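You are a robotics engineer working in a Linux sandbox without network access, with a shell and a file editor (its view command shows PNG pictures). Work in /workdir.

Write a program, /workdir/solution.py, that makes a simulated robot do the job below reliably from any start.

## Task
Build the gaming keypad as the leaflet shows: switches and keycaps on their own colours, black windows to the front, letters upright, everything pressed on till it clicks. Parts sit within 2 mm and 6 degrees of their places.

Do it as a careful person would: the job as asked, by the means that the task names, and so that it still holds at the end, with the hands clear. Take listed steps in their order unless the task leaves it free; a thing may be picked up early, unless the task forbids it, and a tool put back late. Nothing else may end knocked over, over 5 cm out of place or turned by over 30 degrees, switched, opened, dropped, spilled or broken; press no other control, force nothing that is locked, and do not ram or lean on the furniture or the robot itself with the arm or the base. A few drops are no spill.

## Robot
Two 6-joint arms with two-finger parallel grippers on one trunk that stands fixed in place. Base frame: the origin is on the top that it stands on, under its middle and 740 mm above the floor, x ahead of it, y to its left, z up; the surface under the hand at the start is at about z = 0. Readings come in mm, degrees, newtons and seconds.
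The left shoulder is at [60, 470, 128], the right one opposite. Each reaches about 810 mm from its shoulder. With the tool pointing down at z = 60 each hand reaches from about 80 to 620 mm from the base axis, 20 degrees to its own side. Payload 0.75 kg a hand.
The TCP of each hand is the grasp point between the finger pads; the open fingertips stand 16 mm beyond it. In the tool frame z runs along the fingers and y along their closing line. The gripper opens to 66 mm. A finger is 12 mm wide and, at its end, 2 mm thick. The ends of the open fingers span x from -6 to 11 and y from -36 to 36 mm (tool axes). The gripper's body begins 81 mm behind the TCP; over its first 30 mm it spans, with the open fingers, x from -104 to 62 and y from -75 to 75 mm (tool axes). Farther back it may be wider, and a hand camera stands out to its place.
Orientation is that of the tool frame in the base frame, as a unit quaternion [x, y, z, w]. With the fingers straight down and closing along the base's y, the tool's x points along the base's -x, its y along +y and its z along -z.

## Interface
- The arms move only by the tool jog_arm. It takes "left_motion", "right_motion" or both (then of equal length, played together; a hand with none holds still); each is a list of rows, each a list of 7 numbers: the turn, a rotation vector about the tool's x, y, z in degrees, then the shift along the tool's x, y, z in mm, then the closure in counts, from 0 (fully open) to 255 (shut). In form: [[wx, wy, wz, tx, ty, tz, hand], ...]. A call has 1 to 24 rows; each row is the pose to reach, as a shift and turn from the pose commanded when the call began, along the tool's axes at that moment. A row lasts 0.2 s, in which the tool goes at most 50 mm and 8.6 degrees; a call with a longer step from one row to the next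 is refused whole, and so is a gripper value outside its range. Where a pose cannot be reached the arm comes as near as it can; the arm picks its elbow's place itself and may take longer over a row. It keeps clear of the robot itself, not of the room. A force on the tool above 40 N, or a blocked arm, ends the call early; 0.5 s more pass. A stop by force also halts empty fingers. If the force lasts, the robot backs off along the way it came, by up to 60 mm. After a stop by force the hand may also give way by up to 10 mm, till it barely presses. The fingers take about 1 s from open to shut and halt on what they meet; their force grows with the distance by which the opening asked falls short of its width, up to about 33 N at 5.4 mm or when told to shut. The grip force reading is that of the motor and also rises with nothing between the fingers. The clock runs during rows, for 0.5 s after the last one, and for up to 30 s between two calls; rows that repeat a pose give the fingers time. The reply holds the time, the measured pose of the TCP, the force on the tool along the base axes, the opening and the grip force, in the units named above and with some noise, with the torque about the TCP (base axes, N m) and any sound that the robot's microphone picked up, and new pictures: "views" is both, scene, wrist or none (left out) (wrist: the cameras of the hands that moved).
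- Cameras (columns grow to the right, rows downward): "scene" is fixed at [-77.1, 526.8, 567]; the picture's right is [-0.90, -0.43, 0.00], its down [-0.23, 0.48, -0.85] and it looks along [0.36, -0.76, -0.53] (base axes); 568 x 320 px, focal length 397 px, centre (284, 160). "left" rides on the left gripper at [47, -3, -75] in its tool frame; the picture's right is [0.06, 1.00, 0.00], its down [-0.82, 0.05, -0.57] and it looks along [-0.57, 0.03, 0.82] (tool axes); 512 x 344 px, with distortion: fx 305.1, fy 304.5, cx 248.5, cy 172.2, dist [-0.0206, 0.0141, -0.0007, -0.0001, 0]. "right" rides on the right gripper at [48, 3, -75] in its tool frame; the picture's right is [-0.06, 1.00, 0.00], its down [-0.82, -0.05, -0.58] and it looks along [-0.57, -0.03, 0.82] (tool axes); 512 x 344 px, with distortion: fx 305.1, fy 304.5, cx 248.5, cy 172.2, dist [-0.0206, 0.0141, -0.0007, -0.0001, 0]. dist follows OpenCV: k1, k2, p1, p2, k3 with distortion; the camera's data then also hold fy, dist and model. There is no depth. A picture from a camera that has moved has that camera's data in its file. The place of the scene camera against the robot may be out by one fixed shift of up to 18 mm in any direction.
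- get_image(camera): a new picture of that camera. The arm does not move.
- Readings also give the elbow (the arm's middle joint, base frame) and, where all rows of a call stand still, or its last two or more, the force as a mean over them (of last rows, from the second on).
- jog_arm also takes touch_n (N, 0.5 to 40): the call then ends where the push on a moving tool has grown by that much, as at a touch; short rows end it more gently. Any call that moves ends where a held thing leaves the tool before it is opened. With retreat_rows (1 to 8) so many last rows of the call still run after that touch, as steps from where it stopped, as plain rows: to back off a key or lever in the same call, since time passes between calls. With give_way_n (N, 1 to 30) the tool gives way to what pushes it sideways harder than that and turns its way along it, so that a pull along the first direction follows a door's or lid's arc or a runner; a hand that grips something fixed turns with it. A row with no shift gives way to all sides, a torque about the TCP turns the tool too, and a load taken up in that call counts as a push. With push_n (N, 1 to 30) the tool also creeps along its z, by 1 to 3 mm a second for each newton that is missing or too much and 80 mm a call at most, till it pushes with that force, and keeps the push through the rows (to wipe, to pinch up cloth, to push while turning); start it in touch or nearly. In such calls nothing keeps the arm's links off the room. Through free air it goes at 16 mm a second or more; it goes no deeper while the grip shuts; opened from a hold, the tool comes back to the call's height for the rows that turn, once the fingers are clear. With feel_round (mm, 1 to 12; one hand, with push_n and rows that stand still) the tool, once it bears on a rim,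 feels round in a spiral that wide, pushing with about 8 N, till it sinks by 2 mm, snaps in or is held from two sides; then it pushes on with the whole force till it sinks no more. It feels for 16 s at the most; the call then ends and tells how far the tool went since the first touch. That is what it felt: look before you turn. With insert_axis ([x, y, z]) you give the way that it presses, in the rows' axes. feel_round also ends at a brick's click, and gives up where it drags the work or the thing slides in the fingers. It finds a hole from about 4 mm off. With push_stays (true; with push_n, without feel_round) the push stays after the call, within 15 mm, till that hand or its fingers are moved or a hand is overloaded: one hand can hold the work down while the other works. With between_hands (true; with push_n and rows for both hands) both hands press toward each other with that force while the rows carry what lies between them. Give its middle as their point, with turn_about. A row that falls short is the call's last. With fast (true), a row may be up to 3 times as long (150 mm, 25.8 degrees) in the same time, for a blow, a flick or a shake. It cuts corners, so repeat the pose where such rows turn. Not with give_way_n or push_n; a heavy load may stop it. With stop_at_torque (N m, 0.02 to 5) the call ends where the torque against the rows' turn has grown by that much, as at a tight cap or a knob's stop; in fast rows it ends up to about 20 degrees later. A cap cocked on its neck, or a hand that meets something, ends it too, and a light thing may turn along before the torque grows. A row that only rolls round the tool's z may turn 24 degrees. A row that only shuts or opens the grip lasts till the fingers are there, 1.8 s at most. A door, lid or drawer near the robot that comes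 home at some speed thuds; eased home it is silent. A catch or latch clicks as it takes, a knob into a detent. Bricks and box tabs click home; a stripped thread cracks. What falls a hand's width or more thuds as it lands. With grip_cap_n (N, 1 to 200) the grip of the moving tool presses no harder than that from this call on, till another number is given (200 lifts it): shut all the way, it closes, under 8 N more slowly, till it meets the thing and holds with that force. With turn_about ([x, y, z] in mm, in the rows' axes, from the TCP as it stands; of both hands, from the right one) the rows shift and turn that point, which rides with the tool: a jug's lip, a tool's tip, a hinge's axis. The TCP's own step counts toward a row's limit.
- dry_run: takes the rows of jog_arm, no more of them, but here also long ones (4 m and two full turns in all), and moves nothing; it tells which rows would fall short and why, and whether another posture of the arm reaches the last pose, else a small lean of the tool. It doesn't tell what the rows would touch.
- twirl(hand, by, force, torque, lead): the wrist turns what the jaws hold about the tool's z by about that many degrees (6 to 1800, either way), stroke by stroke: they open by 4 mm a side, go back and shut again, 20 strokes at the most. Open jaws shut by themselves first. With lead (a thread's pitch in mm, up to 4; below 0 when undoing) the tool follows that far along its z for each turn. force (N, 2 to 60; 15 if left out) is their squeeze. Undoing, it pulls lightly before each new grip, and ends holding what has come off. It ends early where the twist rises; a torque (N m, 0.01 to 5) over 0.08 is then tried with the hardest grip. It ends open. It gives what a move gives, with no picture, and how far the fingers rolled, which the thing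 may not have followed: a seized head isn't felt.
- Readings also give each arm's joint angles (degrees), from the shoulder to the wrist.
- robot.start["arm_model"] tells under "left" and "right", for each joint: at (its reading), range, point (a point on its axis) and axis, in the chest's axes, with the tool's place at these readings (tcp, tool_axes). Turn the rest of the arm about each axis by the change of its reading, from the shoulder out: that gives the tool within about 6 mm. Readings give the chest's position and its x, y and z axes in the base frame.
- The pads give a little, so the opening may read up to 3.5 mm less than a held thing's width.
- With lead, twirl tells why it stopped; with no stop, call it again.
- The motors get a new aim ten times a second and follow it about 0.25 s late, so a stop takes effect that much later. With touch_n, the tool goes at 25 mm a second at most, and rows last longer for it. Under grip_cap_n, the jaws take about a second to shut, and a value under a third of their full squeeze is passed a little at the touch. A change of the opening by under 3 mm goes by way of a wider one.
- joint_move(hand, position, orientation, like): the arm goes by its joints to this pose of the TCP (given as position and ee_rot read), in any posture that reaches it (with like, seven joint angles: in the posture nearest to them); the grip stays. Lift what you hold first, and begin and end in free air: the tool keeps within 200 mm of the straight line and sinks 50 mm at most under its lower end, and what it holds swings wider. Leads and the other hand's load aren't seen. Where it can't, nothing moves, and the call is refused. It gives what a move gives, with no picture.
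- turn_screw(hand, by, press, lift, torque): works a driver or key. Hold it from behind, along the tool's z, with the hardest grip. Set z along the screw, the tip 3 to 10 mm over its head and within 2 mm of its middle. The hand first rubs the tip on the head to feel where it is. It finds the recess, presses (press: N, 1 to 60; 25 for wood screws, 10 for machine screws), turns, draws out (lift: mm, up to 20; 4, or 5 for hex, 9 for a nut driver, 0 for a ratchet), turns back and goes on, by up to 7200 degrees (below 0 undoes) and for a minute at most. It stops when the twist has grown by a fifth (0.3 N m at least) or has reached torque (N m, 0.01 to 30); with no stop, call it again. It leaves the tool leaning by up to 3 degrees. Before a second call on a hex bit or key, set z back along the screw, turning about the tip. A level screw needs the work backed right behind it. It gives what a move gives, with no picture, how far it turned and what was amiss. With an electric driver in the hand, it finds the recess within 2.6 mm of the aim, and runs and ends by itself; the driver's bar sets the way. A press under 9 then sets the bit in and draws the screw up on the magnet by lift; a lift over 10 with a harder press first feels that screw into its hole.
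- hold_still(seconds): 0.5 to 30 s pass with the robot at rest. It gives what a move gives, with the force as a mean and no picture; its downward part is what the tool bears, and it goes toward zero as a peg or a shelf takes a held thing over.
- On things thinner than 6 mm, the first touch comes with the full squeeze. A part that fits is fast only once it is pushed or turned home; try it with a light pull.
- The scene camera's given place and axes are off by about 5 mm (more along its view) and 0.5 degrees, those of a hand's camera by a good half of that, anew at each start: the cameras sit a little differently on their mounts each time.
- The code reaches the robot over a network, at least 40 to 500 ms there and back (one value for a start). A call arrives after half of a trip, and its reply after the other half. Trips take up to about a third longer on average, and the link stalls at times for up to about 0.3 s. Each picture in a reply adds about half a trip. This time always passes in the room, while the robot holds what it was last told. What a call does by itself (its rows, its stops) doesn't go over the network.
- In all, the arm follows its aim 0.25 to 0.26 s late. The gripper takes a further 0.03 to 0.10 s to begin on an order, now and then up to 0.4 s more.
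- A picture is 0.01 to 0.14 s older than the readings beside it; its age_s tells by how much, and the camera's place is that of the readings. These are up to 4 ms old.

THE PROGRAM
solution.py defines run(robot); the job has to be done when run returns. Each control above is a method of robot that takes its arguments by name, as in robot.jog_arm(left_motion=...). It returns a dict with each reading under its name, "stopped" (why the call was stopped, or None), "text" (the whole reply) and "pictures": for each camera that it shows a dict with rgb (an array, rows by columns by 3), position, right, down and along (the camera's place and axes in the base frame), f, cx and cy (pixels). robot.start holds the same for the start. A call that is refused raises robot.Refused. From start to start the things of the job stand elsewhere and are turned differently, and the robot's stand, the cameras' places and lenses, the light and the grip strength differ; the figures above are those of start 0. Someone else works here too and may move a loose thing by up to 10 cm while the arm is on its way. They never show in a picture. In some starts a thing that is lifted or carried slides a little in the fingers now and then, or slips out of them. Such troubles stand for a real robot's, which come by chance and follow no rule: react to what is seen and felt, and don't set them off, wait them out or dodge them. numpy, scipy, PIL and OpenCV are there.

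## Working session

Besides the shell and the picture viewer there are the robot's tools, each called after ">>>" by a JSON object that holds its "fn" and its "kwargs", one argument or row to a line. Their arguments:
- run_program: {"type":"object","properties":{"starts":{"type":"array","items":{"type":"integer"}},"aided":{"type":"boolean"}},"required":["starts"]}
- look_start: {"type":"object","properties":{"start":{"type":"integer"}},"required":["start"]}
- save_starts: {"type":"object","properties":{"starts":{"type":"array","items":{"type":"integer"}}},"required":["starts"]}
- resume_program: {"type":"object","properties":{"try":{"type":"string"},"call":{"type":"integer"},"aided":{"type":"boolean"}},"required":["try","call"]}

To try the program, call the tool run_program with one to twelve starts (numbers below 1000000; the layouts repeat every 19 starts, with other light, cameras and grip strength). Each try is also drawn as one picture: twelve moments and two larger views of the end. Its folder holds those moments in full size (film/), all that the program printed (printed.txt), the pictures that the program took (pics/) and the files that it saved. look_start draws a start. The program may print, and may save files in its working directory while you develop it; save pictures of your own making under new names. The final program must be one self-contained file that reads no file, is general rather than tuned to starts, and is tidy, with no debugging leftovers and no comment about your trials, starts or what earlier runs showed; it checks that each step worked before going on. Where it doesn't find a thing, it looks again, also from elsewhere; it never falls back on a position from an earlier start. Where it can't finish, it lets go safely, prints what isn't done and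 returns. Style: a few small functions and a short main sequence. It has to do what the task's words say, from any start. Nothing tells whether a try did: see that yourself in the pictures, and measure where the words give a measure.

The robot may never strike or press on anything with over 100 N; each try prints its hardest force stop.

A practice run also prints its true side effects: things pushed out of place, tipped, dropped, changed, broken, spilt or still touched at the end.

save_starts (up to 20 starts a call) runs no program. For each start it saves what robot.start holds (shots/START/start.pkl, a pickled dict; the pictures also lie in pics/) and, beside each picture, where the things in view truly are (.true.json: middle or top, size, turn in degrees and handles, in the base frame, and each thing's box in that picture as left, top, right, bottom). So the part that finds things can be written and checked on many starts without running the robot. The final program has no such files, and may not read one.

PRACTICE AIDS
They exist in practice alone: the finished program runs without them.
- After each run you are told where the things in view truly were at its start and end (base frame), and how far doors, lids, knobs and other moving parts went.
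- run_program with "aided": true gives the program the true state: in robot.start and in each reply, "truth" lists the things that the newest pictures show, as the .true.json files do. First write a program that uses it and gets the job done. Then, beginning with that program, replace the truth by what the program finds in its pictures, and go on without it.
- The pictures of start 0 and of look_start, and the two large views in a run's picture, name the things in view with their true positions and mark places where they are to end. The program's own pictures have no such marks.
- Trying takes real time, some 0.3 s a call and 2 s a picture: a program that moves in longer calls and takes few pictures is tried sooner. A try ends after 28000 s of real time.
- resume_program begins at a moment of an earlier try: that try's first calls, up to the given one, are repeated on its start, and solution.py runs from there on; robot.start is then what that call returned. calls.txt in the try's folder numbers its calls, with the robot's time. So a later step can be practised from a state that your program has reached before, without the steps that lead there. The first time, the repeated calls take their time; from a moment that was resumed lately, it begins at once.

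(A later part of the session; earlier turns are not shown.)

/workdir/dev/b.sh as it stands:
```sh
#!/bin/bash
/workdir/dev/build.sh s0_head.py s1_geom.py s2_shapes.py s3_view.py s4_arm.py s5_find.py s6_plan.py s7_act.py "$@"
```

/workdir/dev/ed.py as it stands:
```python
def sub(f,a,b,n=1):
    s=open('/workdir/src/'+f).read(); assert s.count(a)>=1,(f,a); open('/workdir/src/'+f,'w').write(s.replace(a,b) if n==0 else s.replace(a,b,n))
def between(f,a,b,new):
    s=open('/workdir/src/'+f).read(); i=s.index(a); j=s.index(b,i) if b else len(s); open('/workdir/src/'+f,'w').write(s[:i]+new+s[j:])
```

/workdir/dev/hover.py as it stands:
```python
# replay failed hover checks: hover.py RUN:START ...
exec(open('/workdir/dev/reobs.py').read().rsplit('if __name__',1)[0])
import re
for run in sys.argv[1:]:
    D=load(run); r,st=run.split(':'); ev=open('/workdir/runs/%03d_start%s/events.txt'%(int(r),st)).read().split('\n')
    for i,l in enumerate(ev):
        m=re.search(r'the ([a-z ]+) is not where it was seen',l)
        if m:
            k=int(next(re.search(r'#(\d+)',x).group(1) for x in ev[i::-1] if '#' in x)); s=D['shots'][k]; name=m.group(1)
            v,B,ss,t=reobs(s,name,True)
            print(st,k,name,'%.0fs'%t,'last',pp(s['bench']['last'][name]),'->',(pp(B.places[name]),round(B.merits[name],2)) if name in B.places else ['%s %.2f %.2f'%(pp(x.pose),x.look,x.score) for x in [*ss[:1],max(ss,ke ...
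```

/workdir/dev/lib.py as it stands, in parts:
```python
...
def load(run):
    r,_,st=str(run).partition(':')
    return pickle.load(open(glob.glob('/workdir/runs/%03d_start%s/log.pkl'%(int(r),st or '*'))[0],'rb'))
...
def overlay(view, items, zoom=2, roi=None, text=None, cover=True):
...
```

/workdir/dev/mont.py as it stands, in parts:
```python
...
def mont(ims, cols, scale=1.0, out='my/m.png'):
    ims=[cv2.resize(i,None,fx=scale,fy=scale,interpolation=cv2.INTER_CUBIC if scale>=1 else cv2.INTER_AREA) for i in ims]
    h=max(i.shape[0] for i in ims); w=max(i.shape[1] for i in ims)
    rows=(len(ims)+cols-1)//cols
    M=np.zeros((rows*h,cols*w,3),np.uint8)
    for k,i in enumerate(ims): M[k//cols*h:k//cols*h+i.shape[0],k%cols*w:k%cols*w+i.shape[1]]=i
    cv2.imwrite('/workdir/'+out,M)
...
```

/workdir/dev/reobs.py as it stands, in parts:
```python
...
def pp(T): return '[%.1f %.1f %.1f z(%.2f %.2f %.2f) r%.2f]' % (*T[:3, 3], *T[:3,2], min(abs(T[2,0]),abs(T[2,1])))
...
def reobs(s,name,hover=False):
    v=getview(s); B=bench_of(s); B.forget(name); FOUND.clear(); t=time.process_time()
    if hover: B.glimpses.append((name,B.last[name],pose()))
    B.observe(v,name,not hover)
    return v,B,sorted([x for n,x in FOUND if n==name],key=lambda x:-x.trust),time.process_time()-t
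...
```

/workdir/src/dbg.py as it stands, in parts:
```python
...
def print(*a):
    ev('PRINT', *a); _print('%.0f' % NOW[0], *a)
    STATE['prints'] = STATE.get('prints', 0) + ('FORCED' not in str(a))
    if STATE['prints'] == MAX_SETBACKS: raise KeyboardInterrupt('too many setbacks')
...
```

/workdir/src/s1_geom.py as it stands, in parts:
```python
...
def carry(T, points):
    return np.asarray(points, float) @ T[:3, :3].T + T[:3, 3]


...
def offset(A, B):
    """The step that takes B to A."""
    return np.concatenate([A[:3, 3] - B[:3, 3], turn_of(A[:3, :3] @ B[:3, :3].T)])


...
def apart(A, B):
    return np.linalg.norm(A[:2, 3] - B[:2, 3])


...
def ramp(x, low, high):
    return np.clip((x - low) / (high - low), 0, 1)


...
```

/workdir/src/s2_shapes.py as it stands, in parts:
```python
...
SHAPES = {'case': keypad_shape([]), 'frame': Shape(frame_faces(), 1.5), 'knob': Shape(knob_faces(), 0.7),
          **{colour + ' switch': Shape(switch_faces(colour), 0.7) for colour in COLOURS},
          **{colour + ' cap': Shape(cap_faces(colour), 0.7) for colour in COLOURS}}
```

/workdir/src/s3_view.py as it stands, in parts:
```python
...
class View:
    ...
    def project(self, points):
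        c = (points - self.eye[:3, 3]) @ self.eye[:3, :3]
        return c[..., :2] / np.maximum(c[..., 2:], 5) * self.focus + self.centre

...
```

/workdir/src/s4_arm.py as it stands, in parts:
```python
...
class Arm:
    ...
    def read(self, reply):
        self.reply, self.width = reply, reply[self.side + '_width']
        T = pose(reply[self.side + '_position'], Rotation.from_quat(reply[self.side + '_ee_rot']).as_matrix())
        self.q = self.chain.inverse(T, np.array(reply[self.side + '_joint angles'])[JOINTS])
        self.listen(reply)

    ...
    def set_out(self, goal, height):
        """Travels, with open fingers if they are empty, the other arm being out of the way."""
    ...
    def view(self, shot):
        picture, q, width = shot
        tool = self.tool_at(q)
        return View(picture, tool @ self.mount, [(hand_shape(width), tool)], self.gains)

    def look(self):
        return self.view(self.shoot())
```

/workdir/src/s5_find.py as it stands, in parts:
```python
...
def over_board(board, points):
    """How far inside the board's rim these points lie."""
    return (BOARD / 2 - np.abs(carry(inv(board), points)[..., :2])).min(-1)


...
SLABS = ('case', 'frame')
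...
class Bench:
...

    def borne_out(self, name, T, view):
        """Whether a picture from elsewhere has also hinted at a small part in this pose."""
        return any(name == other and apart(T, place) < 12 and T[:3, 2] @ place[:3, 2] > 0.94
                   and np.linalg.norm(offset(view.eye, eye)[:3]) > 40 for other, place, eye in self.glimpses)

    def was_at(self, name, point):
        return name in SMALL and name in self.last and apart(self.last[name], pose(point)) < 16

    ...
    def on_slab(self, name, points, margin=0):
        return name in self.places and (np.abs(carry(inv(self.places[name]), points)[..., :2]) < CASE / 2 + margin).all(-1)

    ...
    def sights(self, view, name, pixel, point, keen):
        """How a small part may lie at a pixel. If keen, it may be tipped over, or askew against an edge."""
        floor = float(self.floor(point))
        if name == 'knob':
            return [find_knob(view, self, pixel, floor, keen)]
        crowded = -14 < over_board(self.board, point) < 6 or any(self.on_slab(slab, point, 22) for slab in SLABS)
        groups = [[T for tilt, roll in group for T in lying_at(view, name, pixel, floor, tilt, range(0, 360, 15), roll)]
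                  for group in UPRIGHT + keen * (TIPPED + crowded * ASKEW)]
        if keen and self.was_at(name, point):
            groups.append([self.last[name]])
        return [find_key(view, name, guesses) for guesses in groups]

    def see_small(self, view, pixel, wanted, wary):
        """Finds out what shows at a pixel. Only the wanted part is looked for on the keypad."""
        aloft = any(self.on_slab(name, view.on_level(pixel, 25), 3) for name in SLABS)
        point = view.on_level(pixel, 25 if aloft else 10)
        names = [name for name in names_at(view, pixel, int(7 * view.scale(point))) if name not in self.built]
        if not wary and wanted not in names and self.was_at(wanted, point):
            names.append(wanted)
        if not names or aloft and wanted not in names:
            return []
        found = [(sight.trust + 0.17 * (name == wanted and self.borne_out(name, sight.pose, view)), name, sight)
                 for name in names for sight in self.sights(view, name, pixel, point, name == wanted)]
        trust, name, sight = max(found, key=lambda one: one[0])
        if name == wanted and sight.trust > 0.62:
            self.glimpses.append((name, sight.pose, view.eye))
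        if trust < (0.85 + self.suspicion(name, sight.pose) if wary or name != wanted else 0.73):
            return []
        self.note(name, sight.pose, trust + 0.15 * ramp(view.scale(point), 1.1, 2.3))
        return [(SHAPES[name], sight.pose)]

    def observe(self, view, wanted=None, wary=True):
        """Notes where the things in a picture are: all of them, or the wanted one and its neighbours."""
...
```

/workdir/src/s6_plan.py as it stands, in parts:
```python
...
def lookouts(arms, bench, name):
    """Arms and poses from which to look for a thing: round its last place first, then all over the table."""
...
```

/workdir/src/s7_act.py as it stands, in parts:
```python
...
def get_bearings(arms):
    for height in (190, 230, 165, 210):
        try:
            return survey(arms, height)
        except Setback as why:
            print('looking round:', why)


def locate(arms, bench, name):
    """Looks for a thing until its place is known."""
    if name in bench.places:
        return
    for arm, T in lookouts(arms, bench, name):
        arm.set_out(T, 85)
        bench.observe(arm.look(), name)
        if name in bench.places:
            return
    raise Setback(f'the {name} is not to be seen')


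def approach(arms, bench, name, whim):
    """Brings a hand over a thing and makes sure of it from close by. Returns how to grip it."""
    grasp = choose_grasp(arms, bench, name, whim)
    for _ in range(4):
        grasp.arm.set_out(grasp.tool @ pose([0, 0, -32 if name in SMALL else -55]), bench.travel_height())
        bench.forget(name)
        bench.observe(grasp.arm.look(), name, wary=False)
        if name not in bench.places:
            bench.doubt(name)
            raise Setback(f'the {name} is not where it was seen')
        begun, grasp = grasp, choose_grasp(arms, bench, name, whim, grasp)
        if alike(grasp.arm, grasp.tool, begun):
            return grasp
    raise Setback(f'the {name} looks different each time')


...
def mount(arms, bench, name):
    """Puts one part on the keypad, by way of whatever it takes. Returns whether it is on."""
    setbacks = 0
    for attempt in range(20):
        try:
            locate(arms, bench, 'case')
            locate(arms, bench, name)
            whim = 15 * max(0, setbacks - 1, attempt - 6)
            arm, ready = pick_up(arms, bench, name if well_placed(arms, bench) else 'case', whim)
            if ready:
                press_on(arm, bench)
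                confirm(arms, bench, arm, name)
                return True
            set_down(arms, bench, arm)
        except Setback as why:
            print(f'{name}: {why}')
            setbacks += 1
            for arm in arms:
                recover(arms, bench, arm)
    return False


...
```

```bash
cd /workdir; export OMP_NUM_THREADS=1; python3 - <<'E'
exec(open('dev/ed.py').read())
sub('s5_find.py',"crowded = -14 < over_board(self.board, point) < 6 or any(self.on_slab(slab, point, 22) for slab in SLABS)","crowded = any([-14 < over_board(self.board, point) < 6, *(self.on_slab(slab, point, 22) for slab in SLABS)])")
E
cat > /tmp/a.py <<'E'
exec(open('/workdir/dev/reobs.py').read().rsplit('if __name__',1)[0])
ims=[]
for run,k,name in [('26:186',56,'white switch'),('26:194',53,'green switch'),('26:191',95,'yellow cap'),('26:188',139,'blue cap')]:
    s=load(run)['shots'][k]; v,B,ss,t=reobs(s,name,True)
    near=[x for x in ss if apart(x.pose,s['bench']['last'][name])<20]
    x=max(near,key=lambda x:x.score+.3*x.look); print(run,k,name in B.places,['%s %.2f %.2f'%(pp(y.pose),y.look,y.score) for y in (x,near[0])])
    c=v.project(carry(x.pose,[0,0,4]))
    ims+=[overlay(v,[],4,(*c,45)),overlay(v,[(SHAPES[name],x.pose)],4,(*c,45))]
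mont(ims,4)
E
python3 /tmp/a.py
```

```text
26:186 56 False ['[103.6 125.7 10.9 z(0.44 -0.15 -0.89) r0.01] 0.20 0.80', '[106.7 124.7 11.3 z(0.53 -0.17 -0.83) r0.02] 0.27 0.65']
26:194 53 True ['[172.3 7.3 11.0 z(-0.58 -0.05 -0.81) r0.02] 0.52 0.78', '[172.3 7.4 11.0 z(-0.58 -0.05 -0.81) r0.02] 0.52 0.78']
26:191 95 True ['[186.3 10.4 5.6 z(-0.55 0.05 0.83) r0.03] 0.65 0.70', '[186.3 10.2 5.6 z(-0.55 0.05 0.83) r0.04] 0.66 0.70']
26:188 139 False ['[135.9 -46.3 28.3 z(0.00 0.01 -1.00) r0.00] 0.32 0.56', '[135.9 -46.3 28.3 z(0.00 0.01 -1.00) r0.00] 0.32 0.56']
```

View /workdir/my/m.png

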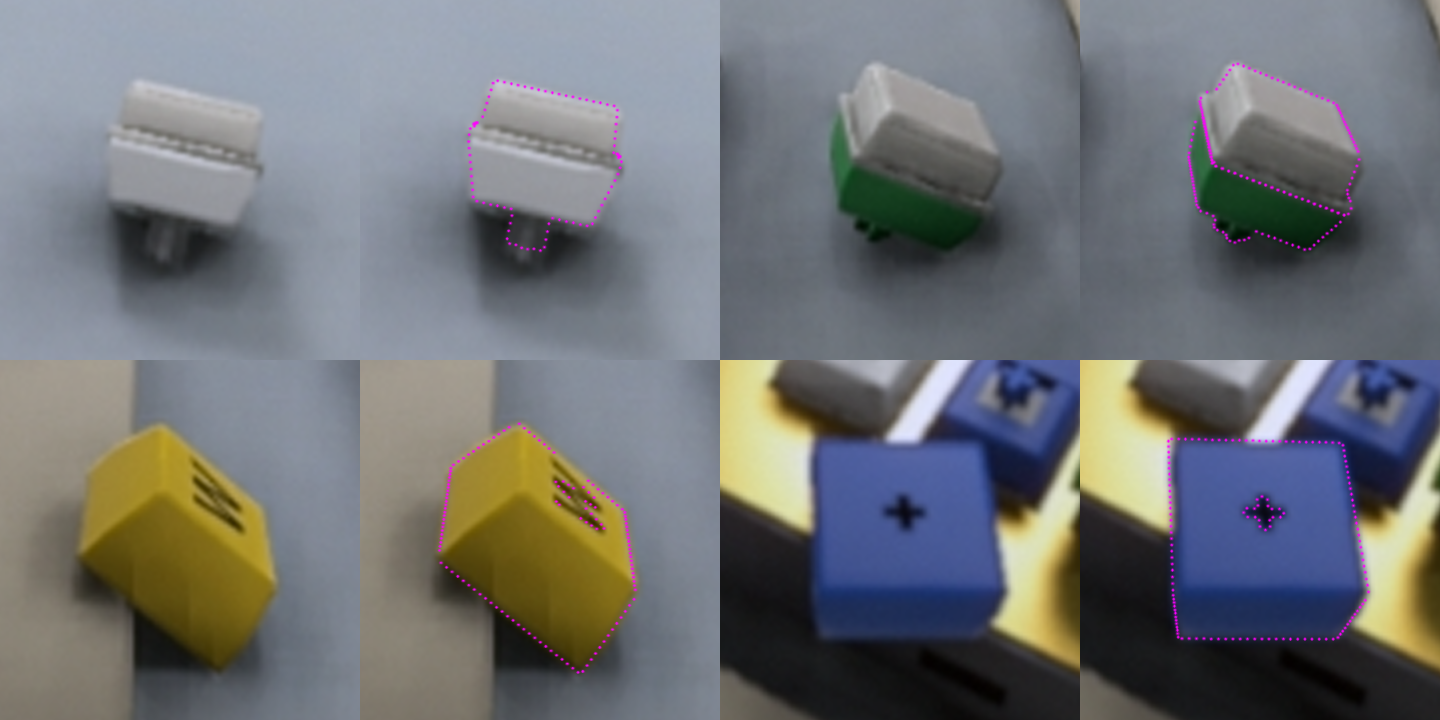

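```bash
cd /workdir; export OMP_NUM_THREADS=1; python3 - <<'E'
exec(open('dev/ed.py').read())
sub('s5_find.py','''        found = [(sight.trust + 0.17 * (name == wanted and self.borne_out(name, sight.pose, view)), name, sight)
                 for name in names for sight in self.sights(view, name, pixel, point, name == wanted)]
''','''        found = [(sight.trust + (name == wanted and self.credit(name, sight, view, wary)), name, sight)
                 for name in names for sight in self.sights(view, name, pixel, point, name == wanted)]
''')
between('s5_find.py','    def borne_out(','    def was_at(','''    def credit(self, name, sight, view, wary):
        """What speaks for a sight of a small part: a like one from elsewhere, or crisp edges where it is expected."""
        T = sight.pose
        borne_out = any(name == other and apart(T, place) < 12 and T[:3, 2] @ place[:3, 2] > 0.94
                        and np.linalg.norm(offset(view.eye, eye)[:3]) > 40 for other, place, eye in self.glimpses)
        expected = not wary and name != 'knob' and self.was_at(name, T[:3, 3])
        return 0.17 * borne_out + 0.25 * expected * ramp(sight.score, 0.55, 0.75)

''')
sub('s7_act.py','''    setbacks = 0
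    for attempt in range(20):
        try:
            locate(arms, bench, 'case')
            locate(arms, bench, name)
''','''    setbacks = 0
    for attempt in range(20):
        try:
            if not (locate(arms, bench, 'case', 2) and locate(arms, bench, name, 2)):
                break
''')
between('s7_act.py','def locate(','def approach(','''def locate(arms, bench, name, searches=1):
    """Looks for a thing until its place is known. Returns whether it is."""
    for arm, T in lookouts(arms, bench, name, searches):
        if name in bench.places:
            break
        arm.set_out(T, 85)
        bench.observe(arm.look(), name)
    return name in bench.places


''')
E
sed -n '/^def lookouts/,$p' src/s6_plan.py
```

```text
def lookouts(arms, bench, name):
    """Arms and poses from which to look for a thing: round its last place first, then all over the table."""
    last = bench.last.get(name, bench.board)[:2, 3]
    grid = sorted(np.mgrid[70:331:130, -325:326:130].reshape(2, -1).T, key=lambda point: np.linalg.norm(point - last))
    rounds = [([last] * 3, 150), (grid, 150), ([last] * 3 + grid, 110)]
    for count, (points, height) in enumerate(rounds):
        for k, point in enumerate(points):
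            for yaw in np.roll([0, 180, 90, -90], -k - count):
                T = level(*point, height, yaw) @ pose([-0.4 * height, 0, 0]) @ DOWN
                arm = min(arms, key=lambda arm: arm.distance(T[:3, 3]))
                if arm.reaches(T) and body_room(T, carry(bench.board, LEAFLET)) > 15:
                    yield arm, T
                    break
```

```bash
cd /workdir; export OMP_NUM_THREADS=1; python3 - <<'E'
exec(open('dev/ed.py').read())
sub('s6_plan.py','def lookouts(arms, bench, name):','def lookouts(arms, bench, name, searches=1):')
sub('s6_plan.py','enumerate(rounds):','enumerate(rounds * searches):')
sub('s7_act.py','''                break
            whim''','''                print(f'{name}: it is nowhere to be seen, or the case is not')
                break
            whim''')
sub('s7_act.py','''        except Setback as why:
            print(f'{name}: {why}')''','''        except (Setback, ValueError) as why:
            print(f'{name}: {why}')''')
sub('s7_act.py','''        except Setback as why:
            print('looking round:', why)''','''        except (Setback, ValueError) as why:
            print('looking round:', why)''')
E
(python3 dev/hover.py 26:186 26:188 > /tmp/h1.txt 2>&1; python3 dev/p1.py 0 1 2 3 4 5 6 7 8 >/tmp/p1.txt 2>&1) & (python3 dev/hover.py 26:191 26:194 > /tmp/h2.txt 2>&1;  python3 dev/p1.py 9 10 11 12 13 14 15 16 17 18 >/tmp/p2.txt 2>&1); wait; cut -c1-200 /tmp/h1.txt /tmp/h2.txt; cut -c1-330 /tmp/p1.txt /tmp/p2.txt
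```

```text
186 54 white switch 5s last [101.4 125.0 18.8 z(0.20 -0.08 -0.98) r0.02] -> ('[107.4 124.3 13.1 z(0.46 -0.16 -0.87) r0.02]', np.float64(1.02))
186 56 white switch 7s last [100.6 125.1 17.5 z(0.30 0.05 -0.95) r0.13] -> ('[103.4 125.9 10.5 z(0.47 -0.17 -0.86) r0.01]', np.float64(1.08))
188 139 blue cap 4s last [134.9 -47.3 28.5 z(-0.05 0.14 -0.99) r0.01] -> ('[135.9 -46.3 28.4 z(0.00 0.01 -1.00) r0.00]', np.float64(0.88))
188 141 blue cap 5s last [135.9 -46.5 29.6 z(0.02 0.08 -1.00) r0.05] -> ('[136.3 -46.1 27.1 z(-0.04 -0.03 -1.00) r0.01]', np.float64(1.38))
188 147 blue cap 5s last [135.3 -46.7 32.1 z(-0.00 0.09 -1.00) r0.04] -> ('[136.2 -46.4 27.0 z(-0.05 -0.02 -1.00) r0.00]', np.float64(1.42))
188 153 blue cap 5s last [135.3 -46.7 32.4 z(0.02 0.11 -0.99) r0.07] -> ['[135.5 -46.0 27.7 z(-0.00 -0.01 -1.00) r0.01] 0.33 0.53', '[135.5 -46.0 27.7 z(-0.00 -0.01 -1.00) r0.01] 0.33 0.53']
188 159 blue cap 6s last [135.5 -46.8 33.0 z(0.00 0.07 -1.00) r0.03] -> ('[135.8 -46.4 26.5 z(-0.06 -0.03 -1.00) r0.00]', np.float64(1.41))
191 95 yellow cap 6s last [186.2 10.7 9.6 z(-0.09 0.16 -0.98) r0.10] -> ('[186.3 10.2 5.6 z(-0.55 0.05 0.83) r0.04]', np.float64(1.27))
191 97 yellow cap 14s last [116.4 13.1 23.6 z(0.00 0.73 0.68) r0.07] -> ['[106.2 42.1 25.2 z(-0.98 0.02 0.18) r0.05] 0.36 0.53', '[187.4 10.1 6.4 z(-0.55 0.04 0.83) r0.02] 0.00 0.79']
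194 53 green switch 6s last [175.1 2.6 12.7 z(-0.12 -0.00 -0.99) r0.01] -> ('[172.3 7.4 11.0 z(-0.58 -0.05 -0.81) r0.02]', np.float64(1.23))
0 (case r9 [220 -40 22 y-91 t0]) l15 l8 l9 l13 l19 r9 r8 r7 r7 r5 r7 r3 4s
1 (case r17 [120 -10 16 y-90 t0]) l14 l6 l5 l8 l13 r8 r5 r3 r3 r2 l5 r4 4s
2 ? ? (case l8 [120 -10 16 y-90 t0]) l11 l8 l13 r20 r5 r5 r3 r2 l5 r142 7s
3 (case l11 [120 0 16 y-89 t0]) l7 l5 l4 l5 l12 r19 r19 r6 r5 r6 l6 l11 3s
4 (case l10 [120 -10 16 y-92 t0]) l6 l4 l20 l6 l10 r18 r8 r6 r7 r4 r13 r5 4s
5 (case l15 [120 0 16 y-90 t0]) l8 l6 l15 l6 l11 l13 r9 r5 r4 r2 l4 r8 5s
6 (case r13 [120 20 16 y-89 t0]) l14 l6 l4 l5 l8 l22 l8 r7 r16 r2 l4 l9 4s
7 (case l90 [120 0 16 y-89 t0]) l14 l6 l5 l6 ? r17 l5 r5 r4 r2 l4 l13 3s
8 (case l15 [120 0 16 y-90 t0]) l11 l6 l5 l6 l11 l13 l8 r14 r15 r2 l4 l43 4s
9 (case l9 [120 0 16 y-94 t0]) l9 l8 l15 l11 l11 l11 l6 r14 r4 r2 l4 r5 4s
10 (case l7 [120 -10 16 y-92 t0]) l8 l5 l4 (blue switch l135 [290 180 10 y-92 t0]) l17 l20 r18 r6 r4 r15 r2 l6 (knob r246 [310 -67 15 y-92 t68]) (knob r184 [310 -70 6 y-92 t0]) r9 15s
11 (case l10 [150 80 22 y90 t0]) l15 l7 l15 l5 l5 l13 l4 r25 r59 l24 l2 ? 3s
12 (case l15 [215 0 22 y-89 t0]) l7 l12 l3 l7 l12 r23 r14 r12 r10 r6 l9 r2 5s
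13 ? (case l90 [115 10 16 y-90 t0]) l13 l6 l7 l11 l17 l2 r13 r3 r1 l4 r3 4s
14 (case r17 [115 -10 16 y-90 t0]) l11 l4 l3 l6 l11 r9 r9 r7 r7 r5 l9 r9 4s
15 (case r11 [110 -10 16 y-90 t0]) l12 l5 l5 l17 l12 r12 r7 r5 r5 r3 l4 r6 4s
16 (case l5 [120 0 16 y-91 t0]) l9 l6 l5 l6 l11 l12 l5 r13 r4 r2 l4 r4 4s
17 (case l20 [110 -40 16 y-95 t0]) l7 l4 l6 l10 l16 r12 r6 r7 r7 r5 r3 r3 4s
18 l13 l6 l7 l11 l16 l10 l4 r11 r4 r3 l7 r5 3s
```

```bash
cd /workdir; dev/b.sh dbg.py; python3 -m pyflakes solution.py 2>&1 | head; python3 -c "import solution; print('ok')"
```

```text
built
python3.13: No module named pyflakes
ok
```

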